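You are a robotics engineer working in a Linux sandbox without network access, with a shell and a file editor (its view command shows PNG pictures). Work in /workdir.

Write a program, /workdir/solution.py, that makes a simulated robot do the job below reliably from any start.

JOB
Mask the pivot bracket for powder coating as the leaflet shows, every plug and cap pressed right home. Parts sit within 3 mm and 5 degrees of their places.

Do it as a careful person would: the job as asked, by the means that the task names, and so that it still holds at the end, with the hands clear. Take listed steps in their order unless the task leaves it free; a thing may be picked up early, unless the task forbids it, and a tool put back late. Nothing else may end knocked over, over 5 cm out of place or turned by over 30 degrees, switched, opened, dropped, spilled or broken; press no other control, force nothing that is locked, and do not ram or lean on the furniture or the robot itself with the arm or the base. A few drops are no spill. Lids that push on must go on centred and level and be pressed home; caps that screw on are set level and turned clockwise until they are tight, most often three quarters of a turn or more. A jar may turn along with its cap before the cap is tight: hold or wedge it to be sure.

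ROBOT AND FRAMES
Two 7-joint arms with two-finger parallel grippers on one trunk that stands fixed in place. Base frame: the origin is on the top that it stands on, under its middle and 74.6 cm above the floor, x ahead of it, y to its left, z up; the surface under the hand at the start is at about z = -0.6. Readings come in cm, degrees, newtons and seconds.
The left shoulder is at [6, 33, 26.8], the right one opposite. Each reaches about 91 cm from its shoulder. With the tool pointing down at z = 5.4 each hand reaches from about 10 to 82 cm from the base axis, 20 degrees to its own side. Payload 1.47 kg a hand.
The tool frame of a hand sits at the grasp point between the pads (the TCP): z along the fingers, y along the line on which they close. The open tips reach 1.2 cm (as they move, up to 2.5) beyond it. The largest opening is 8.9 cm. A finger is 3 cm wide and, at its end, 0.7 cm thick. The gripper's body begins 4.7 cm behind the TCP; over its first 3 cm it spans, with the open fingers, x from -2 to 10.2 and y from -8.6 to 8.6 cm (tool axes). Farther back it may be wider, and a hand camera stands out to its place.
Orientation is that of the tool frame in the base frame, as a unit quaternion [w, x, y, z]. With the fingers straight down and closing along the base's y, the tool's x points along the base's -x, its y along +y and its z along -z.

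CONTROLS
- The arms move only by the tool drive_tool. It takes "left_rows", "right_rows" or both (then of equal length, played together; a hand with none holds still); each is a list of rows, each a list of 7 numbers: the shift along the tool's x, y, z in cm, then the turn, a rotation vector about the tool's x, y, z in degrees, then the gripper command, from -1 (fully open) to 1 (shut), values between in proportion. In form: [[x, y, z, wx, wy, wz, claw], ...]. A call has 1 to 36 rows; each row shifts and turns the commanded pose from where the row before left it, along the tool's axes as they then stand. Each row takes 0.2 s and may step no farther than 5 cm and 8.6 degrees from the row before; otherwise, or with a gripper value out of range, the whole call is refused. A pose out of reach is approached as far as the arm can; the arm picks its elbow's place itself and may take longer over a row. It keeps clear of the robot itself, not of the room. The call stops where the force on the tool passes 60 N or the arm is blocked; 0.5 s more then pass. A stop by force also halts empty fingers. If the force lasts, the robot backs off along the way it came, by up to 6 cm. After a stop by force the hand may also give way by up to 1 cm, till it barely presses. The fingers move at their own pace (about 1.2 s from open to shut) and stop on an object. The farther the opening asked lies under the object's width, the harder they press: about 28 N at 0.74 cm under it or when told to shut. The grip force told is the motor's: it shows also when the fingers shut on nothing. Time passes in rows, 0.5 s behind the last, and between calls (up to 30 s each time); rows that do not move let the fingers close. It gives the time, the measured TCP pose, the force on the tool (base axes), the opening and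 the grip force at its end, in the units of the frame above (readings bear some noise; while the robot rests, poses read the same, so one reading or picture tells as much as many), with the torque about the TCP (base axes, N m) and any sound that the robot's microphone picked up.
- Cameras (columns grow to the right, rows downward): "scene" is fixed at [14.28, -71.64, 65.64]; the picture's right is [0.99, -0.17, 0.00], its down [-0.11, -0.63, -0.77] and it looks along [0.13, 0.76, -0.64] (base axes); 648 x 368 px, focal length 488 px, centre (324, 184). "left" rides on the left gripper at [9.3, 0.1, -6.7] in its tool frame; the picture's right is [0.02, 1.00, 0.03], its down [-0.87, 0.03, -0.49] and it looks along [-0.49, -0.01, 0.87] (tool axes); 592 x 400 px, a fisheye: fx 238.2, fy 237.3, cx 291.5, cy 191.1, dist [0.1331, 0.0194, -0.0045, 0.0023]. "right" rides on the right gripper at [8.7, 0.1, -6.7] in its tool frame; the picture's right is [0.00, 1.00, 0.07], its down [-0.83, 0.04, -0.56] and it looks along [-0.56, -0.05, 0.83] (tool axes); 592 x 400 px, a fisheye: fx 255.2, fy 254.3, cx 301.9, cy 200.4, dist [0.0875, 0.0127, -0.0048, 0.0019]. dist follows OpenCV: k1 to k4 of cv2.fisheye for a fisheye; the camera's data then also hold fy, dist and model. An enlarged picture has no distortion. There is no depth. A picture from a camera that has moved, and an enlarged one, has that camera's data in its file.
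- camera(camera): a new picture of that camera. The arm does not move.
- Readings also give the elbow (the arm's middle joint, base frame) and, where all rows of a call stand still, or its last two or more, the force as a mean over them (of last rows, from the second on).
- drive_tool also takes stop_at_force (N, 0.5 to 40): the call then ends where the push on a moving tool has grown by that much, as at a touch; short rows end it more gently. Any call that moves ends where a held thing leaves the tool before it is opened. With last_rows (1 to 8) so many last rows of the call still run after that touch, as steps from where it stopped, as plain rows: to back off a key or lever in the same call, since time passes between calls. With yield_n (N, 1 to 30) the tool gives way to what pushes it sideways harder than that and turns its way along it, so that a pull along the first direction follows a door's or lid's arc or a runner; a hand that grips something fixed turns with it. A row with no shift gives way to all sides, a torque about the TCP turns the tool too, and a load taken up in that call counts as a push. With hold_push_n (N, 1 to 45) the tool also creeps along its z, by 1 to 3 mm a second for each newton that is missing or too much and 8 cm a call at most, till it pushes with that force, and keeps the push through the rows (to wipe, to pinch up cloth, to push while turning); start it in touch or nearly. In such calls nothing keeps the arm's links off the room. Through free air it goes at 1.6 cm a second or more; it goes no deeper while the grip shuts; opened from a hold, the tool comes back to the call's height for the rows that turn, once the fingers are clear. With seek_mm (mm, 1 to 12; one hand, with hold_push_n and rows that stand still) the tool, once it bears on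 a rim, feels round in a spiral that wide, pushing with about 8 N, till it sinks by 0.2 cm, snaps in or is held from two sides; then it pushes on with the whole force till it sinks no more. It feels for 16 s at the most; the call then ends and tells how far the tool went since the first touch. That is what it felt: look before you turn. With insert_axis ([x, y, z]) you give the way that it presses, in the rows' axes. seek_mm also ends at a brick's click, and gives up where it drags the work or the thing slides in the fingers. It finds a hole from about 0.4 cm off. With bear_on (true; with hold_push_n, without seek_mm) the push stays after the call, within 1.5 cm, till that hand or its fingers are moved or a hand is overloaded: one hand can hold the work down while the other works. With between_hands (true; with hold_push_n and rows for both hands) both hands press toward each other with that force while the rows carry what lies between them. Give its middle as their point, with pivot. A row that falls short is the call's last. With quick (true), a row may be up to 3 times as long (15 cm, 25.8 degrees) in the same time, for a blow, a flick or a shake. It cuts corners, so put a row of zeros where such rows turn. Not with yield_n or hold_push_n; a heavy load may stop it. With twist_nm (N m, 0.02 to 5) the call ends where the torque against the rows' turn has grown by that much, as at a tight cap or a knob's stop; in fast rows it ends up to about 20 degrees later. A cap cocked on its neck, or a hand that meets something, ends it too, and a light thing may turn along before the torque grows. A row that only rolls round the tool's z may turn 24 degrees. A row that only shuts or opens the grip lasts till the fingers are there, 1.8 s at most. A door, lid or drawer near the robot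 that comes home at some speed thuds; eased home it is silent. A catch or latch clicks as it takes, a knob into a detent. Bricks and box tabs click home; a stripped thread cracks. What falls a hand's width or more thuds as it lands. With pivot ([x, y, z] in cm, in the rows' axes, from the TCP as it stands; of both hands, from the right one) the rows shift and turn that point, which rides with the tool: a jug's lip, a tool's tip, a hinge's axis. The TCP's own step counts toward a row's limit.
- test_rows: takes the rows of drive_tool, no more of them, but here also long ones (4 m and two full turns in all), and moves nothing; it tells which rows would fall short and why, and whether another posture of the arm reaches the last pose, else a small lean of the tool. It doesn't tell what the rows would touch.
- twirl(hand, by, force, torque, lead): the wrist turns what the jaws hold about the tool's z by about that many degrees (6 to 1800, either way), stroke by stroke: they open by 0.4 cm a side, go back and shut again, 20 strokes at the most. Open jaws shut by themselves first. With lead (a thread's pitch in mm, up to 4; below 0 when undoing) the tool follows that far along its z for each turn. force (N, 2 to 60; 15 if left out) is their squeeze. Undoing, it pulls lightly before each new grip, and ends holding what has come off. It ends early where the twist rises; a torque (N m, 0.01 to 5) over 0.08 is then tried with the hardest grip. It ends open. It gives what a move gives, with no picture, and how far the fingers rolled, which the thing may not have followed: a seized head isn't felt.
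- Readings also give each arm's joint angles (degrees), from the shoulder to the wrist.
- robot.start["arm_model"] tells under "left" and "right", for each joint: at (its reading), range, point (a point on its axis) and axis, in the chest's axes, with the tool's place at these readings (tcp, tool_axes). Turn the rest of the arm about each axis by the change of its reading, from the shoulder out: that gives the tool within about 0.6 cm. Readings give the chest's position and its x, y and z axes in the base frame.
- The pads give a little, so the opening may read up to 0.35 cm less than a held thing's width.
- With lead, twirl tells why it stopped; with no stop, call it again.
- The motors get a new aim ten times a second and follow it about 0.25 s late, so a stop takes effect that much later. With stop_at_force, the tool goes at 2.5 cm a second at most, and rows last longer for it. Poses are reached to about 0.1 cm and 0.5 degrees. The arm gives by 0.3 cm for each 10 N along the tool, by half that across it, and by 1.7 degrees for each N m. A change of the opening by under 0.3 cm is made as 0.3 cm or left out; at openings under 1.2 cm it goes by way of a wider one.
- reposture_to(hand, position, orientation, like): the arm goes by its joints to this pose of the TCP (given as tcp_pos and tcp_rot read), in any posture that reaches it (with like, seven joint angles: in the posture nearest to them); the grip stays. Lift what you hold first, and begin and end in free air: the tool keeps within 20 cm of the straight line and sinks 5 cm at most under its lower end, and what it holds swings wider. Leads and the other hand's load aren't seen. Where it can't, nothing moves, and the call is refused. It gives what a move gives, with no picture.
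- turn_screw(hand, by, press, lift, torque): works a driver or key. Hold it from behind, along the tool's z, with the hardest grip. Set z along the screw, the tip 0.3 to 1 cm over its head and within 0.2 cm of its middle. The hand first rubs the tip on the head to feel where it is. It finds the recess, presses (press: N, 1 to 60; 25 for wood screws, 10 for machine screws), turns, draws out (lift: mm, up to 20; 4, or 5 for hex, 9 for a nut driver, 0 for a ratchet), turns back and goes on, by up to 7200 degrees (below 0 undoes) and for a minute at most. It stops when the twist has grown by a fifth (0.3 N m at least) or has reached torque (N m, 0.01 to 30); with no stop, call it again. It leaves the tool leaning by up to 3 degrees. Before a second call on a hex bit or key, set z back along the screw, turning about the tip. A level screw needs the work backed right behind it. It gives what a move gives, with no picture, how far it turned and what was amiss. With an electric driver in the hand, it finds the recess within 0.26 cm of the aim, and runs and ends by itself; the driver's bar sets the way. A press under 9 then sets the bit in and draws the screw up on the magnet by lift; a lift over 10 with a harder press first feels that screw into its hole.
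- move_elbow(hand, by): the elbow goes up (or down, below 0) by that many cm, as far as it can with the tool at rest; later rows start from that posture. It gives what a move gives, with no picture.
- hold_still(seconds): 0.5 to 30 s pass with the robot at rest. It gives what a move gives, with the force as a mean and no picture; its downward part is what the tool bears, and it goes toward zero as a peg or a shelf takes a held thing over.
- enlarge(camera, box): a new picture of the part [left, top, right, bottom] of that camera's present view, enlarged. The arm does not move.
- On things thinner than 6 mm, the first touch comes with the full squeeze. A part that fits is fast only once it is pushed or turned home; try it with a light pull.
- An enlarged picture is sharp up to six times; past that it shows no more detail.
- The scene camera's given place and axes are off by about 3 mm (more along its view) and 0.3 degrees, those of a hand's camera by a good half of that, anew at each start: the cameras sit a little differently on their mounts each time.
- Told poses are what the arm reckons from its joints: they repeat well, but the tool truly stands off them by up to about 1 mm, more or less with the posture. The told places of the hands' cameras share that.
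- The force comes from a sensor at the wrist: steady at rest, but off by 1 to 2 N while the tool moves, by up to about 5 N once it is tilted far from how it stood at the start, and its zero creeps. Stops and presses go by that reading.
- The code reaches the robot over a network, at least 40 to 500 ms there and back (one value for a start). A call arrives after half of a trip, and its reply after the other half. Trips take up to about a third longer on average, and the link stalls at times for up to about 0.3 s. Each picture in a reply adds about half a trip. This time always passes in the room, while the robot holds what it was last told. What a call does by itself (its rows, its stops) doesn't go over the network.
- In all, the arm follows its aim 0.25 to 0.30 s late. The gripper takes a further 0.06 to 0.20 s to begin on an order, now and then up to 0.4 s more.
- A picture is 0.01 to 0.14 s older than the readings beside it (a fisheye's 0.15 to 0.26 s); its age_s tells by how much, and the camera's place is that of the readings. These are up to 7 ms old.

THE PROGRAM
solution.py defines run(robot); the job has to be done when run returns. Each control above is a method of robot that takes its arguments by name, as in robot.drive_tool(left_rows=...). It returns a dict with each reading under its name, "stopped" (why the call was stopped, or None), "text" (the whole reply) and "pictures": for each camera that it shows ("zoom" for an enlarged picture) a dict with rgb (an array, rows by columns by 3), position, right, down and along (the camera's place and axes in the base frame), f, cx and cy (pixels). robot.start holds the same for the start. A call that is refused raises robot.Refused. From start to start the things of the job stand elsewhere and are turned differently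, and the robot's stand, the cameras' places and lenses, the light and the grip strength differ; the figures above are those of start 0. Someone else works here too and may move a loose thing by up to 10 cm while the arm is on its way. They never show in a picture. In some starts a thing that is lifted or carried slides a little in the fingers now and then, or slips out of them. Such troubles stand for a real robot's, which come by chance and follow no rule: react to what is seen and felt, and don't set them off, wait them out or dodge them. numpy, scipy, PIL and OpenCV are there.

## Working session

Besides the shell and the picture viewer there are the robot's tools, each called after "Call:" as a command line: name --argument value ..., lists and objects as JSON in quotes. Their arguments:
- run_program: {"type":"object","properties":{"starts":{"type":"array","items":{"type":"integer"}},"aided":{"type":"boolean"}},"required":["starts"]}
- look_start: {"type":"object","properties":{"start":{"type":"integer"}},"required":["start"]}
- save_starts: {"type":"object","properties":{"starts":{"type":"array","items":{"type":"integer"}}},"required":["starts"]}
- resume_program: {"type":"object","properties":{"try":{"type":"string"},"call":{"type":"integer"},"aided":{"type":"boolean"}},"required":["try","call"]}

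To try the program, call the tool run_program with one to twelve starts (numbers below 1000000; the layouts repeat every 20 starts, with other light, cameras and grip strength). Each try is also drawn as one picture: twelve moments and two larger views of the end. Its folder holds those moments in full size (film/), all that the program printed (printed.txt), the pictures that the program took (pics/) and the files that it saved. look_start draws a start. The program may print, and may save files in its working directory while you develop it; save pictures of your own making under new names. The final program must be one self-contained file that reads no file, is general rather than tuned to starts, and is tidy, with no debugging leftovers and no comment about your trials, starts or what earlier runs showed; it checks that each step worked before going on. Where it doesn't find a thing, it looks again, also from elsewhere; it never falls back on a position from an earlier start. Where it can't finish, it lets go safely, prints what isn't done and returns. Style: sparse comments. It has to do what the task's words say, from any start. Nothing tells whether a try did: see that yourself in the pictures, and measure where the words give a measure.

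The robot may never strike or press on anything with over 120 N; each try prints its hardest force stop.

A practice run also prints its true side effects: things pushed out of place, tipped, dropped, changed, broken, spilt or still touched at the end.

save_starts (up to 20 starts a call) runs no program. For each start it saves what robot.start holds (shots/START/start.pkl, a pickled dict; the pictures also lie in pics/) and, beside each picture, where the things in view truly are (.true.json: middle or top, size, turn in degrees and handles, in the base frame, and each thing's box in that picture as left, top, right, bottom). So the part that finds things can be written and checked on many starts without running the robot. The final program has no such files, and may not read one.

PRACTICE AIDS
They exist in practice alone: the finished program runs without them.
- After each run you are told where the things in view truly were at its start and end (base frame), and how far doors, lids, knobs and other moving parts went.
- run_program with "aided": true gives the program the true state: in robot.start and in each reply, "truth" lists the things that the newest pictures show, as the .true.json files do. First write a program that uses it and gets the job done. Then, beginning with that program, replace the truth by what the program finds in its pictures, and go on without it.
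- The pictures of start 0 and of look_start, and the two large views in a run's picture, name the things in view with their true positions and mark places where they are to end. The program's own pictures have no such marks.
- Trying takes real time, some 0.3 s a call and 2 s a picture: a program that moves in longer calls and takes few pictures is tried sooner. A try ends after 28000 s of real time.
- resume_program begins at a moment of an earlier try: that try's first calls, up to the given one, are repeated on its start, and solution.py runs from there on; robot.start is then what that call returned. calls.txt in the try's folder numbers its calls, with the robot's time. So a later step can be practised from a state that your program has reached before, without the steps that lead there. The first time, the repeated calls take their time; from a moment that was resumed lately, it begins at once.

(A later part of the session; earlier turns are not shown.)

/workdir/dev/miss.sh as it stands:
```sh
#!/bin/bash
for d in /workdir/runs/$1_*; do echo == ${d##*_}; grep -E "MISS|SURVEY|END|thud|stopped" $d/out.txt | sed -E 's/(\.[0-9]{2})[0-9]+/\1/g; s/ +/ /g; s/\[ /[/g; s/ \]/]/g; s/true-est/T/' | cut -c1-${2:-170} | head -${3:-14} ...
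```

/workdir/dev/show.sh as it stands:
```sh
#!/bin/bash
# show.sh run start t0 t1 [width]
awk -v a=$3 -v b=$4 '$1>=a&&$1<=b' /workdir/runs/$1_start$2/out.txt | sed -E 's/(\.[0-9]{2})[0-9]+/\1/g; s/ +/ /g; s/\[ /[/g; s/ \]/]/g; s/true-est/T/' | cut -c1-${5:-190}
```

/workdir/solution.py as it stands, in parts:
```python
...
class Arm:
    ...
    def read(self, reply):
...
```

```bash
cd /workdir && cat dev/resume.py && cat dev/exp.py && cat src/*.py dev/resume.py dev/exp.py > solution.py && python3 -c "import ast;ast.parse(open('solution.py').read())"
```

```text
import pickle
def run(robot):
    robot.start['pictures']={h:robot.camera(camera=h)['pictures'][h] for h in ('left','right')}
    job = Job(robot)
    job.arm.shift(6*Z)
    ts=Job.take_stock
    def take(self,shots):
        s=self.bench.seats[0];s.filled=s.pressed=s.snapped=True;ts(self,shots)
    Job.take_stock=take
    job.attempt(job.find_bracket, 0)
    job.fit_all(BLUE)
    job.attempt(job.rest)


import pickle,time,traceback,functools
np.set_printoptions(suppress=True,linewidth=250,precision=2)
_run=run
def run(robot):
    F=open('out.txt','w');G={'t':0,'job':None,'truth':{}}
    def P(*a): print('%4.0f'%G['t'],*a,file=F,flush=True)
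    def fmt(x):
        if isinstance(x,Part): return f"<{x.kind.name} {x.centre} tilt {between(x.axis,-Z):.0f} h {heading(x.axis):.0f} s{x.score:.2f}>"
        if isinstance(x,Seat): return f"<{x.name} {x.local.centre[:2]}>"
        if isinstance(x,Frame): return f"<F {x.origin} {x.yaw:.1f}>"
        if isinstance(x,Hand): return f"<H {x.width:.1f} {x.opening:.1f}>"
        if isinstance(x,Kind): return x.name
        if isinstance(x,(tuple,list)): return '('+' '.join(fmt(y) for y in x)+')'
        if isinstance(x,float): return '%.2f'%x
        return str(x)
    def tr(c,kind):
        T=[t for t in G.get('last',[]) if t['name']==kind.name.replace(' ',' masking ')]
        if not T: return ''
        t=min(T,key=lambda t:np.linalg.norm(t['centre']-c));return f"true-est {t['centre']-c} tilt {t['tilt']}"
    def hook(cls,name,after=None,before=None):
        f=getattr(cls,name)
        def g(self,*a,**k):
            if cls is Job: G['job']=self
            b=before(self,*a) if before else None;t0=time.process_time()
            try: r=f(self,*a,**k)
            except Miss as e:
                if not hasattr(e,'told'): e.told=1;P('MISS in',name,':',e,'|',self.arm.tcp,self.arm.yaw,self.arm.tilt,self.arm.joints,self.arm.opening,self.arm.squeeze,[f.name for f in traceback.extract_tb(e.__traceback__) if f.name!='g'])
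                raise
            except robot.Refused as e:
                if not hasattr(e,'told'): e.told=1;P('MISS REFUSED',name,e)
                raise
            if after: after(self,r,b,time.process_time()-t0,*a)
            return r
        setattr(cls,name,g)
    def rd(self,r,b,dt,reply):
        G['t']=reply['clock'];G['last']=reply.get('truth',[])
        h=[l for l in reply['text'].split('\n') if l.startswith('heard')]
        st=reply.get('stopped')
        if h or (st and 'as was asked' not in st): P('   !',h,(st or '')[:90],'F',self.force)
        j=G['job'];G['elbow']=min(G.get('elbow',99),reply[self.side+'_elbow'][2])
        if j and j.held is not None and self is j.arm:
            T=[t for t in G['last'] if t['name']==j.held.kind.name.replace(' ',' masking ')]
            if T:
                t=min(T,key=lambda t:np.linalg.norm(t['centre']-self.tcp));c=(t['centre']-self.tcp)@self.axes
                e=t['tilt']-between(self.axes@j.held.axis,-Z)
                if np.linalg.norm(c)<6 and ('h' not in G or np.linalg.norm(c-G['h'][0])>0.17 or abs(e-G['h'][1])>3):
                    if 'h' in G: self.squeeze>2 and P('     slid',c-G['h0'],'tilt err %.0f'%e,'F',self.force,self.opening,self.squeeze)
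                    else: G['h0']=c
                    G['h']=c,e
        else: G.pop('h',None)
        if 'trace' in G: G['trace'].append((self.tcp,self.force))
    hook(Arm,'read',rd)
    def pb(self,*a): G['trace']=[]
    def pa(self,r,b,dt,goal,way,force,bias):
        T=G.pop('trace');flat=np.eye(3)-np.outer(way,way)
        if T: P('  push',force,' '.join('%.2f/%.0f'%((goal-p)@way,-(f-bias)@way) for p,f in T if -(f-bias)@way>1.5 or p is T[-1][0]),'lat',(flat@(self.tcp-goal))@self.axes,'%.0fN'%np.linalg.norm(flat@(self.force-bias)))
    hook(Arm,'push',pa,pb)
    hook(Job,'calibrate_hand',lambda s,r,b,dt,f:P('cal',fmt(s.frames[s.arm]),s.arm.mount))
    hook(Job,'take_stock',lambda s,r,b,dt,f:P('stock',fmt(list(s.bench.boards.values())),fmt(s.bench.leaflet),fmt(s.bench.tub),[sum(p.kind is k for p in s.bench.parts) for k in KINDS],'%.0fs'%dt))
    hook(Job,'look_closely',lambda s,r,b,dt,spot:P(' looked',s.arm.side,[sum(p.kind is k for p in s.bench.parts) for k in KINDS],'%.0fs'%dt))
    hook(Planner,'plan',lambda s,r,b,dt,part,goals,bound:P(' plan','seat' if goals and goals[0][2] else 'free',fmt(part),tr(part.centre,part.kind),'->',fmt(r),'%.0fs'%dt))
    hook(Job,'pick',lambda s,r,b,dt,*a:P(' picked',s.held.centre,'lean %.0f'%lean_of(s.held),'w',s.arm.opening,s.arm.squeeze,tr(s.held.carried(s.arm.tcp,s.arm.axes).centre,s.held.kind)))
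    hook(Job,'inspect',lambda s,r,b,dt,tk:P(' inspect <','yaw %.0f tilt %.0f'%(s.arm.yaw,s.arm.tilt),'dheld',s.held.centre-b.centre,'dlean %.1f s%.2f'%(lean_of(s.held)-lean_of(b),s.held.score),'dframe',(r.origin-s.bench.bracket.origin)@s.arm.axes,'w',s.arm.opening,s.arm.squeeze,tr(s.held.carried(s.arm.tcp,s.arm.axes).centre,s.held.kind)),lambda s,tk:s.held)
    hook(Job,'seated',lambda s,r,b,dt,seat,f:P(' seated',r,tr(seat.part(f).centre,seat.kind)))
    hook(Job,'press',lambda s,r,b,dt,seat,f:P(' PRESSED',fmt(seat),tr(seat.part(f).centre,seat.kind)))
    hook(Job,'let_go',lambda s,r,b,dt,l:P(' laid',fmt(s.bench.parts[-1])))
    hook(Job,'insert');hook(Job,'lay_down');hook(Job,'find_bracket');hook(Job,'go');hook(Job,'rest');hook(Job,'survey',None,lambda s,n:P('SURVEY',n))
    hook(Job,'fit_one',None,lambda s,p:P('FIT',fmt(p)))
    hook(Arm,'zoom',lambda s,r,b,dt,*a:G.update(view=r))
    import types,sys
    M=sys.modules['sol']=types.ModuleType('sol')
    for c in (View,Frame,Kind,Part,Palette,Seat,Bench): c.__module__='sol';setattr(M,c.__name__,c)
    def dump(name,*a): pickle.dump(a,open('%s%04d.pkl'%(name,G['t']),'wb'))
    hook(Planner,'plan',lambda s,r,b,dt,part,goals,bound:r is None and not (goals and goals[0][2]) and dump('noplan',s.bench,part,s.arm.side))
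    def cv(s,r,b,dt,spot,other=None):
        if other is not None and s.trouble_at(spot)>1: dump('close',[other,r],s.palettes[s.arm],spot,s.arm.side)
    hook(Job,'close_view',cv)
    hook(Arm,'tug',lambda s,r,b,dt,way,bias:P('  tug',r,'%.1f'%((bias-s.force)@way)))
    def sh(s,r,b,dt,view,ax,lean=None):
        if lean: P('  check dnose',r.nose-s.held.nose,'dback',r.at(0)-s.held.at(0),'s%.2f'%r.score,'w',s.arm.opening,s.arm.squeeze)
    hook(Job,'see_held',sh)
    def ins(s,r,b,dt,tk):
        c=s.held.carried(s.arm.tcp,s.arm.axes).centre;T=[t for t in G.get('last',[]) if 'masking' in t['name']]
        dump('ins',G['view'],b,s.held,tk,s.palettes[s.arm],r,T and min(T,key=lambda t:np.linalg.norm(t['centre']-c)))
    hook(Job,'inspect',ins,lambda s,tk:s.held)
    try: _run(robot)
    finally:
        j=G['job']
        if j and j.bench: P('END',sum(s.pressed for s in j.bench.seats),fmt(list(j.frames.values())),'cpu %.0f'%time.process_time(),'elbow',G['elbow'])
```

Call:
resume_program --try "024_start55" --call 171

```text
start 55: the program ran to its end; ended at 416 s after 175 calls; force stops 0; side effects: none; picture: runs/039_start55/film.png
truly, at the start (base frame, cm): medium masking plug middle [33.9, 15.7, 1.6], turned 108.0 degrees; medium masking plug middle [37.0, 11.1, 1.6], turned 82.0 degrees; large masking plug middle [44.0, 25.6, 1.0], turned 27.0 degrees; small masking plug middle [26.3, 17.2, 1.6], turned -105.0 degrees; small masking plug middle [29.4, 12.6, 1.6], turned -29.0 degrees; small masking plug middle [32.5, 8.0, 1.6], turned 167.0 degrees; small masking plug middle [20.8, 29.5, 0.1], turned 147.0 degrees; small masking plug middle [24.8, 9.5, 1.6], turned 174.0 degrees; thin masking cap middle [39.0, -36.5, 2.5], turned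 50.0 degrees; thin masking cap middle [44.2, -44.0, 2.5], turned -175.0 degrees; thin masking cap middle [34.5, -42.3, 2.5], turned 171.0 degrees; thin masking cap middle [39.6, -46.4, 2.5], turned 4.0 degrees; wide masking cap middle [39.6, -33.3, 2.8], turned 59.0 degrees; wide masking cap middle [33.5, -34.9, 2.8], turned -77.0 degrees; plug board middle [29.4, 12.6, 0.2], turned -56.0 degrees; peg board middle [38.5, -39.4, 0.7], turned -57.0 degrees
truly, at the end (base frame, cm): medium masking plug middle [41.9, -20.1, 5.5], turned 103.0 degrees; medium masking plug middle [36.9, -1.6, 5.5], turned 110.0 degrees; large masking plug middle [44.0, 25.6, 1.0], turned 27.0 degrees; small masking plug middle [26.3, 17.2, 1.6], turned -105.0 degrees; small masking plug middle [29.4, 12.6, 1.6], turned -29.0 degrees; small masking plug middle [32.5, 8.0, 1.6], turned 167.0 degrees; small masking plug middle [20.8, 29.5, 0.1], turned 147.0 degrees; small masking plug middle [24.8, 9.5, 1.6], turned 174.0 degrees; thin masking cap middle [39.0, -36.5, 2.5], turned 50.0 degrees; thin masking cap middle [44.2, -44.0, 2.5], turned -175.0 degrees; thin masking cap middle [34.5, -42.3, 2.5], turned 171.0 degrees; thin masking cap middle [39.6, -46.4, 2.5], turned 4.0 degrees; wide masking cap middle [39.6, -33.3, 2.8], turned 59.0 degrees; wide masking cap middle [33.5, -34.9, 2.8], turned -77.0 degrees; peg board middle [38.5, -39.4, 0.7], turned -57.0 degrees; offcuts tub middle [51.7, 48.0, 4.3], turned -71.0 degrees
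```

```bash
cd /workdir && cut -c1-230 runs/039_start55/out.txt
```

```text
 239 cal <F [ 38.42 -11.12   1.63] 14.8> [ 0.06 -0.06  0.05  0.03 -0.07 -0.13]
 282 cal <F [ 38.45 -11.19   1.66] 14.6> [ 0.07  0.08 -0.16 -0.04 -0.    0.07]
 282 stock (<F [ 38.43 -39.4   -0.74] 302.8> <F [29.47 12.48 -0.74] 34.1>) <F [ 54.31 -12.6   -0.74] 6.5> <F [52.16 48.19 -0.74] 18.1> [1, 1, 5, 4, 2] 12s
 282 FIT <medium plug [ 41.1  -20.07   2.75] tilt 101 h 53 s0.71>
 299  looked right [1, 1, 6, 4, 2] 1s
 299  plan seat <medium plug [ 41.13 -20.39   3.43] tilt 147 h 48 s0.71>  -> None 3s
 299  plan free <medium plug [ 41.13 -20.39   3.43] tilt 147 h 48 s0.71>  -> (11.01 <H 2.9 3.4> ([ 39.24 -19.73   4.67] 160.89 -30)) 2s
 323  picked [-1.06  0.    2.05] lean -136 w 2.24 24.4 
 337  laid <medium plug [ 47.98 -31.99   0.64] tilt 104 h -38 s0.00>
 337 FIT <medium plug [ 47.98 -31.99   0.64] tilt 104 h -38 s0.00>
 341  looked right [1, 1, 5, 4, 2] 1s
 341  plan seat <medium plug [ 48.04 -32.18   0.35] tilt 101 h -52 s0.85>  -> (1.96 <H 1.6 2.5> ([ 46.81 -30.61   2.19] -51.77 10)) 1s
 358  picked [1.65 0.   2.19] lean 91 w 1.56 18.2 
 364  inspect < yaw 15 tilt -1 dheld [-0.02  0.04 -0.02] dlean 0.6 s0.72 dframe [-0.05  0.03 -0.01] w 1.59 18.5 
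 369   push 5 0.68/2 0.61/7 lat [ 0.   -0.01  0.05] 2N
 373   push 17 0.52/12 0.30/13 0.06/13 -0.20/13 lat [-0.01 -0.01 -0.15] 1N
 375   tug True 3.2
 388   push 46 0.48/7 0.43/12 0.42/16 0.35/20 0.30/24 0.25/28 0.17/32 0.13/36 0.11/35 0.10/36 0.08/36 0.08/35 0.06/36 -0.07/33 lat [-0.01 -0.02 -0.11] 0N
 390    ! ['heard: snap']  F [ 3.1  3.2 -5. ]
 408   push 12 0.43/7 0.42/10 0.40/14 lat [-0.   -0.03  0.04] 3N
 410  PRESSED <side port [ 1.1 -9.6]> 
 416 END 2 (<F [ 38.42 -11.12   1.63] 14.8> <F [ 38.45 -11.19   1.66] 14.6>) cpu 36 elbow 40.31
```

```bash
cd /workdir && cat src/*.py dev/exp.py > solution.py && python3 -c "import ast;ast.parse(open('solution.py').read())"
```

```text
(no output)
```

Call:
run_program --starts '[55,12,60,61,62,63]'

```text
start 55: the program ran to its end; ended at 1046 s after 1035 calls; force stops 3, the hardest at 62 N; side effects: none; picture: runs/040_start55/film.png
truly, at the start (base frame, cm): medium masking plug middle [33.9, 15.7, 1.6], turned 108.0 degrees; medium masking plug middle [37.0, 11.1, 1.6], turned 82.0 degrees; large masking plug middle [44.0, 25.6, 1.0], turned 27.0 degrees; small masking plug middle [26.3, 17.2, 1.6], turned -105.0 degrees; small masking plug middle [29.4, 12.6, 1.6], turned -29.0 degrees; small masking plug middle [32.5, 8.0, 1.6], turned 167.0 degrees; small masking plug middle [20.8, 29.5, 0.1], turned 147.0 degrees; small masking plug middle [24.8, 9.5, 1.6], turned 174.0 degrees; thin masking cap middle [39.0, -36.5, 2.5], turned 50.0 degrees; thin masking cap middle [44.2, -44.0, 2.5], turned -175.0 degrees; thin masking cap middle [34.5, -42.3, 2.5], turned 171.0 degrees; thin masking cap middle [39.6, -46.4, 2.5], turned 4.0 degrees; wide masking cap middle [39.6, -33.3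, 2.8], turned 59.0 degrees; wide masking cap middle [33.5, -34.9, 2.8], turned -77.0 degrees; plug board middle [29.4, 12.6, 0.2], turned -56.0 degrees; peg board middle [38.5, -39.4, 0.7], turned -57.0 degrees
truly, at the end (base frame, cm): medium masking plug middle [41.9, -20.1, 5.5], turned 105.0 degrees; medium masking plug middle [37.0, -1.5, 5.5], turned 107.0 degrees; large masking plug middle [38.4, -11.1, 4.0], turned -64.0 degrees; small masking plug middle [31.4, -2.6, 2.2], turned -135.0 degrees; small masking plug middle [36.5, -21.9, 2.2], turned -43.0 degrees; small masking plug middle [33.6, -12.4, 2.2], turned 164.0 degrees; small masking plug middle [44.6, -14.1, 8.2], turned -121.0 degrees; small masking plug middle [42.3, -5.4, 8.2], turned 175.0 degrees; thin masking cap middle [32.5, -7.5, 3.1], turned 152.0 degrees; thin masking cap middle [39.7, -15.9, 3.1], turned -59.0 degrees; thin masking cap middle [35.0, -17.2, 3.1], turned -87.0 degrees; thin masking cap middle [37.1, -6.3, 3.1], turned 52.0 degrees; wide masking cap middle [40.7, 0.4, 9.4], turned 137.0 degrees; wide masking cap middle [46.1, -19.9, 9.4], turned 8.0 degrees; peg board middle [38.5, -39.4, 0.7], turned -57.0 degrees; offcuts tub middle [51.7, 48.0, 4.3], turned -71.0 degrees

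start 12: the program ran to its end; ended at 1633 s after 1377 calls; force stops 1, the hardest at 60 N; side effects: none; picture: runs/040_start12/film.png
truly, at the start (base frame, cm): medium masking plug middle [26.3, 17.1, 1.4], turned -166.0 degrees; medium masking plug middle [26.5, 11.6, 1.4], turned 134.0 degrees; large masking plug middle [26.2, 22.6, 1.4], turned 89.0 degrees; small masking plug middle [20.7, 22.4, 1.4], turned -138.0 degrees; small masking plug middle [20.8, 16.9, 1.4], turned 144.0 degrees; small masking plug middle [37.3, 14.4, -0.1], turned 79.0 degrees; small masking plug middle [18.8, 32.6, -0.1], turned -12.0 degrees; small masking plug middle [15.3, 16.8, 1.4], turned 53.0 degrees; thin masking cap middle [41.5, -35.5, 2.3], turned 42.0 degrees; thin masking cap middle [43.2, -40.9, 2.3], turned -148.0 degrees; thin masking cap middle [34.7, -37.6, 2.3], turned 58.0 degrees; thin masking cap middle [38.3, -41.5, 2.3], turned -44.0 degrees; wide masking cap middle [38.6, -28.6, 2.6], turned 114.0 degrees; wide masking cap middle [31.7, -33.8, 2.6], turned 74.0 degrees; leaflet middle [62.6, -10.5, 12.4], turned -76.0 degrees; plug board middle [20.8, 16.9, 0.0], turned -88.0 degrees
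truly, at the end (base frame, cm): medium masking plug middle [41.1, -14.4, 5.3], turned 99.0 degrees; medium masking plug middle [38.1, 4.6, 5.3], turned 99.0 degrees; large masking plug middle [38.5, -5.1, 3.8], turned 32.0 degrees; small masking plug middle [33.6, -5.8, 2.0], turned -113.0 degrees; small masking plug middle [32.4, 4.1, 2.0], turned 88.0 degrees; small masking plug middle [47.6, 3.0, 0.1], turned -64.0 degrees; small masking plug middle [35.5, -15.7, 2.0], turned 177.0 degrees; thin masking cap middle [34.6, -10.8, 2.9], turned 37.0 degrees; thin masking cap middle [33.0, -0.9, 2.9], turned -151.0 degrees; thin masking cap middle [37.8, -0.1, 2.9], turned -180.0 degrees; thin masking cap middle [39.3, -10.0, 2.9], turned 56.0 degrees; wide masking cap middle [42.0, 6.1, 9.2], turned 172.0 degrees; wide masking cap middle [45.3, -14.6, 9.2], turned 136.0 degrees; peg board middle [37.6, -36.8, 0.5], turned -73.0 degrees; plug board middle [20.8, 17.0, 0.0], turned -88.0 degrees; offcuts tub middle [59.0, 51.7, 3.9], turned -104.0 degrees
Not done: a hole has no small plug pressed home.
Not done: a hole has no small plug pressed home.

start 60: the program ran to its end; ended at 1117 s after 1075 calls; force stops 0; side effects: none; picture: runs/040_start60/film.png
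truly, at the start (base frame, cm): medium masking plug middle [30.1, 33.6, 1.7], turned 82.0 degrees; medium masking plug middle [33.2, 29.0, 1.7], turned 137.0 degrees; large masking plug middle [40.1, 40.7, 1.1], turned 110.0 degrees; small masking plug middle [22.5, 35.0, 1.7], turned -147.0 degrees; small masking plug middle [25.6, 30.5, 1.7], turned 156.0 degrees; small masking plug middle [28.6, 25.9, 1.7], turned -22.0 degrees; small masking plug middle [17.9, 31.9, 1.7], turned 41.0 degrees; small masking plug middle [21.0, 27.4, 1.7], turned -6.0 degrees; thin masking cap middle [30.6, -23.7, 2.6], turned -138.0 degrees; thin masking cap middle [30.9, -29.2, 1.9], turned 174.0 degrees; thin masking cap middle [24.4, -28.6, 2.6], turned -19.0 degrees; thin masking cap middle [26.9, -31.5, 2.6], turned 11.0 degrees; wide masking cap middle [29.0, -18.7, 2.9], turned -9.0 degrees; wide masking cap middle [20.5, -24.3, 2.2], turned -49.0 degrees; leaflet middle [60.2, 1.1, 12.7], turned -81.0 degrees; plug board middle [25.6, 30.5, 0.3], turned -56.0 degrees
truly, at the end (base frame, cm): medium masking plug middle [37.7, -8.2, 5.6], turned -87.0 degrees; medium masking plug middle [36.7, 11.0, 5.6], turned 93.0 degrees; large masking plug middle [36.1, 1.3, 4.2], turned 79.0 degrees; small masking plug middle [32.0, -8.9, 2.3], turned -87.0 degrees; small masking plug middle [31.0, 11.1, 2.3], turned -173.0 degrees; small masking plug middle [31.1, 1.1, 2.3], turned -22.0 degrees; small masking plug middle [41.5, -2.9, 8.3], turned -63.0 degrees; small masking plug middle [41.1, 6.1, 8.3], turned 51.0 degrees; thin masking cap middle [36.3, -3.7, 3.2], turned -49.0 degrees; thin masking cap middle [31.5, -3.9, 3.2], turned 146.0 degrees; thin masking cap middle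 [31.0, 6.1, 3.3], turned -18.0 degrees; thin masking cap middle [35.8, 6.3, 3.2], turned 146.0 degrees; wide masking cap middle [40.8, 12.1, 9.5], turned 23.0 degrees; wide masking cap middle [41.8, -8.9, 9.5], turned -52.0 degrees; plug board middle [25.6, 30.5, 0.3], turned -56.0 degrees; peg board middle [26.5, -26.4, 0.8], turned -70.0 degrees

start 61: the program ran to its end; ended at 1618 s after 1127 calls; force stops 1, the hardest at 60 N; side effects: none; picture: runs/040_start61/film.png
truly, at the start (base frame, cm): medium masking plug middle [28.4, 11.1, 2.1], turned 80.0 degrees; medium masking plug middle [24.9, 6.8, 2.1], turned -95.0 degrees; large masking plug middle [40.4, 26.1, 1.5], turned 86.0 degrees; small masking plug middle [27.5, 18.8, 2.1], turned -177.0 degrees; small masking plug middle [24.1, 14.5, 2.1], turned -68.0 degrees; small masking plug middle [20.6, 10.2, 2.1], turned -52.0 degrees; small masking plug middle [23.2, 22.2, 2.1], turned 113.0 degrees; small masking plug middle [19.8, 17.9, 2.1], turned 79.0 degrees; thin masking cap middle [35.9, -40.0, 2.3], turned 158.0 degrees; thin masking cap middle [32.9, -45.8, 3.0], turned -84.0 degrees; thin masking cap middle [27.2, -39.5, 2.3], turned -140.0 degrees; thin masking cap middle [28.0, -47.8, 3.0], turned -75.0 degrees; wide masking cap middle [32.6, -37.3, 3.3], turned 150.0 degrees; wide masking cap middle [29.6, -36.0, 3.3], turned 168.0 degrees; peg board middle [31.0, -41.1, 1.3], turned -89.0 degrees; leaflet middle [65.6, 3.3, 13.1], turned -92.0 degrees
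truly, at the end (base frame, cm): medium masking plug middle [40.9, -2.5, 6.0], turned 96.0 degrees; medium masking plug middle [42.7, -21.6, 6.1], turned -85.0 degrees; large masking plug middle [40.7, -12.2, 4.5], turned -3.0 degrees; small masking plug middle [35.7, -12.6, 2.7], turned 167.0 degrees; small masking plug middle [37.0, -22.6, 2.7], turned -83.0 degrees; small masking plug middle [45.5, -7.2, 8.7], turned -53.0 degrees; small masking plug middle [35.2, -2.6, 2.7], turned 170.0 degrees; small masking plug middle [46.3, -16.2, 8.7], turned 123.0 degrees; thin masking cap middle [35.5, -7.6, 3.6], turned 132.0 degrees; thin masking cap middle [40.2, -7.2, 3.6], turned 125.0 degrees; thin masking cap middle [36.4, -17.6, 3.6], turned 135.0 degrees; thin masking cap middle [41.2, -17.2, 3.6], turned 175.0 degrees; wide masking cap middle [46.8, -22.2, 9.9], turned -135.0 degrees; wide masking cap middle [44.9, -1.2, 9.9], turned 180.0 degrees; peg board middle [30.9, -41.2, 1.3], turned -89.0 degrees; plug board middle [24.1, 14.5, 0.8], turned -129.0 degrees

start 62: the program ran to its end; ended at 1885 s after 1561 calls; force stops 0; side effects: none; picture: runs/040_start62/film.png
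truly, at the start (base frame, cm): medium masking plug middle [40.8, 27.5, 1.9], turned 128.0 degrees; medium masking plug middle [46.5, 15.0, 0.7], turned 106.0 degrees; large masking plug middle [54.1, 26.9, 1.3], turned -19.0 degrees; small masking plug middle [35.0, 32.7, 1.9], turned 58.0 degrees; small masking plug middle [35.3, 27.2, 1.9], turned -13.0 degrees; small masking plug middle [35.6, 21.7, 1.9], turned -176.0 degrees; small masking plug middle [39.0, 39.9, 0.4], turned 88.0 degrees; small masking plug middle [29.8, 26.8, 1.9], turned 97.0 degrees; thin masking cap middle [26.9, -35.5, 2.1], turned -109.0 degrees; thin masking cap middle [30.6, -39.5, 2.1], turned 162.0 degrees; thin masking cap middle [22.7, -31.2, 2.8], turned 96.0 degrees; thin masking cap middle [20.5, -37.4, 2.1], turned 47.0 degrees; wide masking cap middle [29.1, -30.5, 2.4], turned 22.0 degrees; wide masking cap middle [26.9, -27.1, 3.1], turned -109.0 degrees; leaflet middle [58.0, -14.5, 12.9], turned -100.0 degrees; plug board middle [35.3, 27.2, 0.5], turned -86.0 degrees
truly, at the end (base frame, cm): medium masking plug middle [37.5, 8.0, 5.8], turned 89.0 degrees; medium masking plug middle [37.1, -11.2, 5.8], turned 86.0 degrees; large masking plug middle [36.2, -1.6, 4.3], turned 41.0 degrees; small masking plug middle [31.8, 8.5, 2.6], turned -17.0 degrees; small masking plug middle [31.4, -11.5, 2.5], turned -77.0 degrees; small masking plug middle [31.2, -1.5, 2.5], turned 140.0 degrees; small masking plug middle [41.3, -6.2, 8.5], turned -160.0 degrees; small masking plug middle [41.5, 2.8, 8.5], turned 82.0 degrees; thin masking cap middle [31.5, 3.5, 3.4], turned -170.0 degrees; thin masking cap middle [36.1, -6.6, 3.4], turned 165.0 degrees; thin masking cap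 middle [36.3, 3.4, 3.4], turned -9.0 degrees; thin masking cap middle [31.3, -6.5, 3.4], turned -28.0 degrees; wide masking cap middle [41.2, -12.2, 9.7], turned 152.0 degrees; wide masking cap middle [41.6, 8.8, 9.7], turned 36.0 degrees; peg board middle [26.8, -33.3, 1.0], turned -99.0 degrees; plug board middle [35.3, 27.2, 0.5], turned -86.0 degrees

start 63: the program ran to its end; ended at 1199 s after 971 calls; force stops 1, the hardest at 60 N; side effects: none; picture: runs/040_start63/film.png
truly, at the start (base frame, cm): medium masking plug middle [40.3, 29.9, 2.1], turned -18.0 degrees; medium masking plug middle [41.1, 24.4, 2.1], turned 53.0 degrees; large masking plug middle [39.4, 35.3, 2.1], turned -121.0 degrees; small masking plug middle [34.0, 34.5, 2.1], turned 45.0 degrees; small masking plug middle [34.9, 29.0, 2.1], turned -150.0 degrees; small masking plug middle [35.7, 23.6, 2.1], turned 113.0 degrees; small masking plug middle [22.2, 41.0, 0.6], turned 110.0 degrees; small masking plug middle [29.4, 28.2, 2.1], turned 40.0 degrees; thin masking cap middle [24.4, -20.4, 2.3], turned -122.0 degrees; thin masking cap middle [20.1, -28.7, 3.0], turned 52.0 degrees; thin masking cap middle [17.4, -21.0, 3.0], turned -88.0 degrees; thin masking cap middle [16.3, -24.4, 3.0], turned 35.0 degrees; wide masking cap middle [22.7, -17.5, 3.3], turned 46.0 degrees; wide masking cap middle [17.0, -15.3, 3.3], turned 0.0 degrees; plug board middle [34.9, 29.0, 0.7], turned -81.0 degrees; leaflet middle [58.8, -11.7, 13.1], turned -91.0 degrees
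truly, at the end (base frame, cm): medium masking plug middle [36.2, -7.8, 6.0], turned -98.0 degrees; medium masking plug middle [38.7, 11.2, 6.0], turned 83.0 degrees; large masking plug middle [36.3, 1.9, 4.5], turned 119.0 degrees; small masking plug middle [33.1, 12.4, 2.7], turned -62.0 degrees; small masking plug middle [30.5, -7.4, 2.7], turned 135.0 degrees; small masking plug middle [31.4, 2.5, 2.7], turned 50.0 degrees; small masking plug middle [40.9, -3.3, 8.7], turned -138.0 degrees; small masking plug middle [42.1, 5.6, 8.7], turned 26.0 degrees; thin masking cap middle [30.9, -2.5, 3.6], turned 85.0 degrees; thin masking cap middle [37.0, 6.8, 3.6], turned -110.0 degrees; thin masking cap middle [35.7, -3.1, 3.6], turned 90.0 degrees; thin masking cap middle [32.3, 7.5, 3.6], turned -40.0 degrees; wide masking cap middle [42.9, 11.6, 9.9], turned 2.0 degrees; wide masking cap middle [40.1, -9.2, 9.9], turned -60.0 degrees; plug board middle [34.8, 29.0, 0.7], turned -81.0 degrees; peg board middle [19.4, -21.1, 1.2], turned -96.0 degrees
```

```bash
cd /workdir && dev/miss.sh 040 260 | grep -v "heard: snap"
```

```text
== start12
 232 ! [] stopped in row 2 (left hand): the arm was blocked; the commanded pose is now the measured F [-1.3 0.4 -0.5]
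 581 MISS in press : the part is not on its seat | [41.6 -0.95 24.33] -141.13 0 [14. 4.3 30.3 110. -2. 66.4 -96.2] 3.0 0.1 ['press']
 594 MISS in fit_one : the part is no longer there | [42.21 -3. 24.01] -101.70 -5 [20.9 11. 28. 102.3 -9.6 71.5 -49.7] 3.0 0.0 ['fit_one']
 610 MISS in fit_one : the part cannot be taken from here | [47.2 -0.07 15.91] -95.70 -5 [35.9 17.1 4.9 106.3 -6.6 59.8 -51.8] 3.0 0.1 ['fit_one']
 651 ! [] stopped in row 17 (left hand): the held thing left the tool; the commanded pose is now the F [0.6 -0.5 -0.4]
 651 MISS in go : stopped in row 17 (left hand): the held thing left the tool; the commanded pose is now the measured one | [44.35 31.12 10.17] 114.33 -2.41 [-81.1 -33.4 82.3 142.5 47. 52.1 81.4] 0.0 15.5 ['go', 'move']
 666 MISS in fit_one : the part is no longer there | [44.08 27.81 16.04] -92.80 -5 [4.5 -10.8 5.4 140.3 -4.8 51. -80.3] 3.0 0.0 ['fit_one']
 729 MISS in fit_one : the part cannot be taken from here | [46.8 6.34 15.7] 100.96 -5 [23.8 26.4 26.1 95.9 -17. 64. -45.3] 3.0 0.0 ['fit_one']
 783 ! ['heard: thud'] F [0.76 -0.17 0.96]
 788 MISS in press : the part is not on its seat | [41.44 -0.78 24.29] -141.13 0 [-1. 4.7 46.1 110.6 -3.9 66.3 -94.6] 3.0 0.0 ['press']
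 806 MISS in fit_one : the part is no longer there | [42.06 3.59 23.58] 101.91 -5 [27.9 11. 21.1 102.4 -8.7 70.5 -50.] 3.0 0.0 ['fit_one']
 821 MISS in fit_one : the part cannot be taken from here | [47.37 4.85 16.42] 70.72 -5 [47.2 23.6 -4.5 95.8 -0.8 64.6 -27.1] 3.0 0.0 ['fit_one']
 852 MISS in fit_one : the part cannot be taken from here | [47.43 -1.33 16.84] -67.96 -5 [17.7 21. 26.2 101.3 -12.4 64.5 -19.3] 3.0 0.0 ['fit_one']
   inspects 16 picks 19  <F [58.81 51.94 -0.95] -15.0> [2, 1, 5, 4, 2] 12s
Not done: a hole has no small plug pressed home.
Not done: a hole has no small plug pressed home.
== start55
 214 ! [] stopped in row 2 (left hand): the arm was blocked; the commanded pose is now the measured F [-1.8 0.1 0.]
1046 END 14 (<F [38.46 -11.16 1.68] 14.6> <F [38.47 -11.2 1.66] 14.6>) cpu 67 elbow 33.71
   inspects 14 picks 15  <F [52.06 48.09 -0.74] 18.8> [2, 1, 5, 4, 2] 12s
== start60
 252 ! ['heard: thud'] stopped in row 9 (left hand): the held thing left the tool; the commanded pose is now the F [0. 0.2 -0.1]
 252 MISS in go : stopped in row 9 (left hand): the held thing left the tool; the commanded pose is now the measured one | [38.53 25.63 19.36] -100.38 -0.32 [0.1 -25. 12. 146.5 5.6 58.2 -92.4] 1.08 0.1 ['go', 'move']
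 262 MISS in fit_one : the part is no longer there | [37.44 22.45 15.92] -102.76 -5 [7.6 -21.9 13.5 150. 0. 51.9 -82.6] 3.0 0.1 ['fit_one']
 292 ! [] stopped in row 13 (left hand): the held thing left the tool; the commanded pose is now the F [0.4 0.5 0.2]
 292 MISS in go : stopped in row 13 (left hand): the held thing left the tool; the commanded pose is now the measured one | [44.76 44.2 10.35] -61.22 -16.59 [7.8 2.9 -17. 135.9 -19.9 48.7 -56.3] 2.08 0.1 ['go', 'move']
 302 MISS in fit_one : the part is no longer there | [43.65 41.13 15.98] -103.85 -5 [33. -16.5 -41.9 142. -20.7 50.3 -98.4] 3.0 0.1 ['fit_one']
1117 END 14 (<F [36.12 1.3 1.8] 2.9> <F [36.09 1.35 1.8] 2.9>) cpu 76 elbow 33.89
   inspects 15 picks 18  <F [62.   57.75 -0.6 ] -13.8> [2, 1, 5, 4, 2] 12s
== start61
 109 SURVEY 1
 163 SURVEY 0
 384 ! [] stopped in row 1 (left hand): the arm was blocked; the commanded pose is now the measured F [-0.4 0.2 0.1]
1618 END 14 (<F [40.8 -12.33 2.42] 5.1> <F [40.69 -12.25 2.18] 5.1>) cpu 95 elbow 33.01
   inspects 16 picks 15  None [2, 1, 5, 4, 2] 13s
== start62
 326 ! [] stopped in row 3 (left hand): the held thing left the tool; the commanded pose is now the F [0.1 0.1 -0.1]
 326 MISS in go : stopped in row 3 (left hand): the held thing left the tool; the commanded pose is now the measured one | [36.3 -1.61 12.8] -179.99 0.11 [27.9 6.2 21.2 127.7 -2.9 46.5 -129.1] 1.08 0.0 ['go', 'move']
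 881 MISS in fit_one : the part is no longer there | [25.92 -24.44 18.71] 104.47 -5 [0.2 -57.9 25.1 163.6 16.7 72.4 -95.2] 2.99 0.1 ['fit_one']
1224 MISS in insert : the part has slid in the fingers | [29.08 -7.16 6.03] 14.99 54.96 [53.1 37.2 30.6 163.3 63. -78.1 7.1] 1.32 13.1 ['insert', 'start_cap']
1414 ! [] stopped in row 5 (right hand): the held thing left the tool; the commanded pose is now the F [-0.1 -1.2 0.4]
1414 MISS in pick : stopped in row 5 (right hand): the held thing left the tool; the commanded pose is now the measured one | [44.29 -47.58 4.75] 101.37 60.11 [-56.1 43.5 19. 100.6 23.1 86.9 -149.8] 0.84 0.1 ['pick', 'shift', 'move']
1454 ! ['heard: thud'] stopped in row 11 (right hand): the held thing left the tool; the commanded pose is now th F [-0.3 -0.1 0.9]
1454 MISS in go : stopped in row 11 (right hand): the held thing left the tool; the commanded pose is now the measured one | [33.92 -19.13 13.44] 124.81 -1.89 [7.7 -24.7 20.4 156.1 8.8 47.5 -104.3] 0.73 0.0 ['go', 'move']
1467 MISS in fit_one : the part is no longer there | [33.74 -15.93 16.13] 86.45 -5 [0.5 -24.6 32.3 148.5 10.9 56.1 -62.6] 3.04 0.0 ['fit_one']
1622 ! [] stopped in row 1 (right hand): the held thing left the tool; the commanded pose is now the F [-0.1 -0.8 1.]
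1622 MISS in go : stopped in row 1 (right hand): the held thing left the tool; the commanded pose is now the measured one | [26.89 -27.11 9.35] 164.99 10.30 [4.5 -32.2 8.2 168.4 11.1 53.4 -161.2] 1.28 0.0 ['go', 'move']
1635 MISS in fit_one : the part is no longer there | [25.5 -24. 16.15] 105.73 -5 [-1.5 -59.5 30.9 167.4 22.7 69.3 -98.6] 2.99 0.0 ['fit_one']
1779 SURVEY 0
1885 END 14 (<F [36.22 -1.64 2.] -1.0> <F [36.2 -1.62 1.95] -1.1>) cpu 139 elbow 35.12
   inspects 18 picks 22  <F [65.09 50.62 -0.45] 53.1> [2, 1, 6, 4, 1] 12s
== start63
1199 END 14 (<F [36.35 1.75 2.22] -7.7> <F [36.34 1.84 2.2] -7.7>) cpu 71 elbow 29.69
   inspects 14 picks 16  <F [72.88 44.91 -0.2 ] -18.8> [2, 1, 5, 7, 2] 12s
```

```bash
cd /workdir && dev/show.sh 040 12 520 960 250
```

```text
 529 ! ['heard: snap'] stopped in row 2 (left hand): the force on the tool passed its limit at 60 N (the readings F [0.5 -0.2 -0.2]
 529 push 50 1.01/4 1.00/9 0.95/14 0.94/15 0.89/21 0.84/25 0.80/29 0.41/-0 lat [-0.09 0.16 -0.01] 0N
 533 push 12 0.40/7 0.40/9 0.40/12 lat [0.06 -0.08 0.] 3N
 535 PRESSED <hole [-4.6 -10.]> 
 535 FIT <small plug [37.39 14.45 -0.06] tilt 96 h -162 s0.41>
 541 looked left [0, 0, 2, 4, 2] 1s
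 541 plan seat <small plug [37.29 14.38 -0.06] tilt 96 h -162 s0.91> -> (5.16 <H 1.3 2.2> ([39.38 15.08 1.8] -161.55 60)) 0s
 556 picked [-0.49 -0. 2.81] lean 36 w 1.28 15.9 
 563 inspect < yaw -120 tilt -36 dheld [-0.01 0.02 0.02] dlean 0.2 s0.64 dframe [-0.01 -0. 0.] w 1.28 15.5 
 568 push 5 0.54/6 lat [0.03 -0.1 -0.02] 1N
 572 push 17 0.46/10 0.25/12 0.00/13 lat [-0.06 0.01 0.04] 2N
 579 seated False 
 581 seated False 
 581 MISS in press : the part is not on its seat | [41.6 -0.95 24.33] -141.13 0 [14. 4.3 30.3 110. -2. 66.4 -96.2] 3.0 0.1 ['press']
 587 FIT <small plug [42.91 0.1 8.02] tilt 0 h 0 s0.00>
 594 looked left [0, 0, 2, 4, 2] 2s
 594 MISS in fit_one : the part is no longer there | [42.21 -3. 24.01] -101.70 -5 [20.9 11. 28. 102.3 -9.6 71.5 -49.7] 3.0 0.0 ['fit_one']
 603 FIT <small plug [47.63 3.08 -0.06] tilt 96 h -159 s0.61>
 610 looked left [1, 0, 2, 4, 2] 1s
 610 plan seat <small plug [47.51 3. 0.07] tilt 75 h -164 s0.72> -> None 0s
 610 plan free <small plug [47.51 3. 0.07] tilt 75 h -164 s0.72> -> None 4s
 610 MISS in fit_one : the part cannot be taken from here | [47.2 -0.07 15.91] -95.70 -5 [35.9 17.1 4.9 106.3 -6.6 59.8 -51.8] 3.0 0.1 ['fit_one']
 624 FIT <small plug [18.76 32.7 -0.06] tilt 96 h 167 s0.90>
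 630 looked left [1, 0, 2, 4, 2] 1s
 630 plan seat <small plug [18.78 32.64 -0.06] tilt 96 h 168 s0.89> -> None 0s
 630 plan free <small plug [18.78 32.64 -0.06] tilt 96 h 168 s0.89> -> (10.86 <H 2.2 3.1> ([18.78 32.64 2.13] 370.08 -30)) 1s
 646 picked [1.12 -0. 1.9] lean -67 w 1.64 19.8 
 651 ! [] stopped in row 17 (left hand): the held thing left the tool; the commanded pose is now the F [0.6 -0.5 -0.4]
 651 MISS in go : stopped in row 17 (left hand): the held thing left the tool; the commanded pose is now the measured one | [44.35 31.12 10.17] 114.33 -2.41 [-81.1 -33.4 82.3 142.5 47. 52.1 81.4] 0.0 15.5 ['go', 'move']
 662 FIT <small plug [44.36 31.1 0.12] tilt 90 h 0 s0.00>
 666 looked left [1, 0, 2, 4, 2] 0s
 666 MISS in fit_one : the part is no longer there | [44.08 27.81 16.04] -92.80 -5 [4.5 -10.8 5.4 140.3 -4.8 51. -80.3] 3.0 0.0 ['fit_one']
 672 FIT <small plug [47.65 50.12 -0.06] tilt 96 h 126 s0.41>
 677 looked left [1, 0, 2, 4, 2] 1s
 677 plan seat <small plug [47.6 50.14 -0.06] tilt 96 h 126 s0.87> -> None 0s
 677 plan free <small plug [47.6 50.14 -0.06] tilt 96 h 126 s0.87> -> (4.35 <H 3.5 4.4> ([46.79 49.55 1.9] 216.43 -10)) 1s
 697 picked [-0.62 0. 2.12] lean -171 w 3.36 7.3 
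 715 laid <small plug [46.08 31.96 -0.06] tilt 96 h -81 s0.00>
 715 FIT <small plug [47.51 3. 0.07] tilt 75 h -164 s0.72>
 729 looked right [1, 0, 2, 4, 2] 1s
 729 plan seat <small plug [47.67 2.97 -0.13] tilt 96 h -172 s0.70> -> None 0s
 729 plan free <small plug [47.67 2.97 -0.13] tilt 96 h -172 s0.70> -> None 5s
 729 MISS in fit_one : the part cannot be taken from here | [46.8 6.34 15.7] 100.96 -5 [23.8 26.4 26.1 95.9 -17. 64. -45.3] 3.0 0.0 ['fit_one']
 744 FIT <small plug [46.08 31.96 -0.06] tilt 96 h -81 s0.00>
 750 looked left [1, 0, 2, 4, 2] 1s
 750 plan seat <small plug [46.1 32.02 -0.06] tilt 96 h -80 s0.93> -> (5.09 <H 1.3 2.2> ([45.73 34.18 1.81] -80.34 60)) 0s
 765 picked [-0.54 -0. 2.86] lean 36 w 1.28 16.4 
 772 inspect < yaw -120 tilt -36 dheld [-0.01 0.02 0.02] dlean 0.4 s0.62 dframe [-0.02 0.01 -0.01] w 1.28 16.2 
 777 push 5 0.54/5 lat [0.04 -0.08 -0.03] 1N
 780 push 17 0.40/9 0.12/10 -0.03/13 lat [-0.03 -0.01 0.02] 1N
 783 ! ['heard: thud'] F [0.76 -0.17 0.96]
 786 seated False 
 788 seated False 
 788 MISS in press : the part is not on its seat | [41.44 -0.78 24.29] -141.13 0 [-1. 4.7 46.1 110.6 -3.9 66.3 -94.6] 3.0 0.0 ['press']
 796 FIT <small plug [42.91 0.1 8.02] tilt 0 h 0 s0.00>
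 806 looked right [1, 0, 2, 4, 2] 2s
 806 MISS in fit_one : the part is no longer there | [42.06 3.59 23.58] 101.91 -5 [27.9 11. 21.1 102.4 -8.7 70.5 -50.] 3.0 0.0 ['fit_one']
 816 FIT <small plug [46.26 1.62 0.75] tilt 180 h -28 s0.69>
 821 looked right [1, 0, 2, 4, 2] 2s
 821 plan seat <small plug [46.26 1.58 0.75] tilt 180 h 162 s0.85> -> None 0s
 821 plan free <small plug [46.26 1.58 0.75] tilt 180 h 162 s0.85> -> None 7s
 821 plan free <small plug [47.72 2.98 0.03] tilt 68 h -169 s0.82> -> None 4s
 821 MISS in fit_one : the part cannot be taken from here | [47.37 4.85 16.42] 70.72 -5 [47.2 23.6 -4.5 95.8 -0.8 64.6 -27.1] 3.0 0.0 ['fit_one']
 845 FIT <small plug [46.26 1.58 0.75] tilt 180 h 162 s0.85>
 852 looked left [2, 0, 2, 4, 2] 2s
 852 plan seat <small plug [46.14 1.53 0.82] tilt 180 h -172 s0.87> -> None 0s
 852 plan free <small plug [46.14 1.53 0.82] tilt 180 h -172 s0.87> -> None 7s
 852 plan free <small plug [47.6 2.88 0.09] tilt 68 h -169 s0.69> -> None 4s
 852 MISS in fit_one : the part cannot be taken from here | [47.43 -1.33 16.84] -67.96 -5 [17.7 21. 26.2 101.3 -12.4 64.5 -19.3] 3.0 0.0 ['fit_one']
 873 FIT <small plug [46.14 1.53 0.82] tilt 180 h -172 s0.87>
 880 looked left [2, 0, 2, 4, 2] 2s
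 880 plan seat <small plug [46.14 1.58 0.82] tilt 180 h -178 s0.87> -> None 0s
 880 plan free <small plug [46.14 1.58 0.82] tilt 180 h -178 s0.87> -> None 7s
 880 plan free <small plug [47.6 2.98 0.09] tilt 68 h -169 s0.74> -> None 4s
 880 MISS in fit_one : the part cannot be taken from here | [47.12 -1.52 16.68] -68.08 -5 [35.3 19.4 6.2 101.4 -4.3 63.9 -24.6] 3.0 0.1 ['fit_one']
 903 SURVEY 0
 918 stock (<F [37.37 -36.72 -0.95] 286.9> <F [20.79 16.97 -0.95] 2.0>) <F [53.25 -12.81 -0.95] 14.0> <F [58.81 51.94 -0.95] -15.0> [0, 0, 1, 4, 2] 8s
 918 FIT <small plug [47.88 3.34 0.75] tilt 0 h -90 s0.49>
 932 looked right [0, 0, 2, 4, 2] 2s
 932 plan seat <small plug [47.75 2.95 -0.12] tilt 96 h -177 s0.66> -> None 0s
 932 plan free <small plug [47.75 2.95 -0.12] tilt 96 h -177 s0.66> -> None 5s
 932 plan free <small plug [46.26 1.6 0.75] tilt 180 h 12 s0.88> -> None 7s
 932 MISS in fit_one : the part cannot be taken from here | [47.14 6.64 16.34] 100.98 -5 [27.6 26.1 21.6 94.3 -14.8 64.7 -46.7] 2.96 0.1 ['fit_one']
 953 SURVEY 1
```

```bash
cd /workdir && ls runs/040_start12/*.pkl | grep -v ins; dev/show.sh 040 12 205 240 250; dev/show.sh 040 55 190 220 250; dev/show.sh 040 61 360 390 250; grep -n "force\|blocked" runs/040_start55/calls.txt | grep -v stop_at_force | head; head -5 runs/040_start61/out.txt
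```

```text
runs/040_start12/close0728.pkl
runs/040_start12/close0749.pkl
runs/040_start12/close0805.pkl
runs/040_start12/close0821.pkl
runs/040_start12/close0852.pkl
runs/040_start12/close0879.pkl
runs/040_start12/close0932.pkl
runs/040_start12/noplan0610.pkl
runs/040_start12/noplan0728.pkl
runs/040_start12/noplan0821.pkl
runs/040_start12/noplan0852.pkl
runs/040_start12/noplan0879.pkl
runs/040_start12/noplan0932.pkl
 210 push 5 0.63/2 0.60/5 lat [0.01 -0.05 0.02] 1N
 215 push 17 0.53/8 0.39/10 0.20/13 -0.08/12 lat [-0. 0.09 -0.01] 2N
 218 tug True 1.8
 232 ! [] stopped in row 2 (left hand): the arm was blocked; the commanded pose is now the measured F [-1.3 0.4 -0.5]
 232 push 46 0.60/4 0.60/7 0.58/10 0.58/14 0.54/17 0.48/20 0.42/24 0.38/28 0.35/32 0.31/34 0.27/38 0.25/42 0.28/1 lat [0.01 0.13 -0.] 1N
 240 seated True 
 196 inspect < yaw -165 tilt -30 dheld [0. -0.05 0.] dlean -0.8 s0.80 dframe [-0.01 -0.02 -0.07] w 1.56 17.5 
 201 push 5 0.60/3 0.54/6 lat [-0. -0.02 -0.01] 1N
 205 push 17 0.52/10 0.41/11 0.38/14 -0.07/13 lat [0.01 0.1 0.01] 0N
 214 ! [] stopped in row 2 (left hand): the arm was blocked; the commanded pose is now the measured F [-1.8 0.1 0.]
 214 push 46 0.50/16 0.45/20 0.40/23 0.37/25 0.34/28 0.29/32 0.24/35 0.27/2 lat [0.01 0.16 0.01] 1N
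 361 tug True 1.8
 371 push 17 0.22/4 0.21/5 0.20/9 0.20/11 0.15/15 0.12/16 0.09/18 lat [0.01 0.08 0.01] 2N
 384 ! [] stopped in row 1 (left hand): the arm was blocked; the commanded pose is now the measured F [-0.4 0.2 0.1]
 384 push 46 0.68/21 0.57/23 0.35/25 0.22/27 0.18/31 0.15/34 0.12/36 0.10/38 0.10/1 lat [0. 0.1 -0.] 0N
  53 cal <F [ 40.8  -12.33   2.42] 5.1> [ 0.05 -0.    0.05 -0.14 -0.18  0.31]
 109 cal <F [ 40.69 -12.25   2.18] 5.1> [-0.19  0.07  0.23  0.   -0.09  0.24]
 109 stock (<F [ 30.89 -41.11  -0.22] 270.5> <F [24.18 14.42 -0.22] 51.2>) <F [56.18  3.45 -0.22] -1.8> None [2, 1, 5, 4, 2] 13s
 109 SURVEY 1
 163 stock (<F [ 30.98 -41.2    0.02] 90.7> <F [24.11 14.38  0.02] 51.3>) <F [56.08  3.26  0.02] -1.8> None [2, 1, 5, 4, 2] 13s
```

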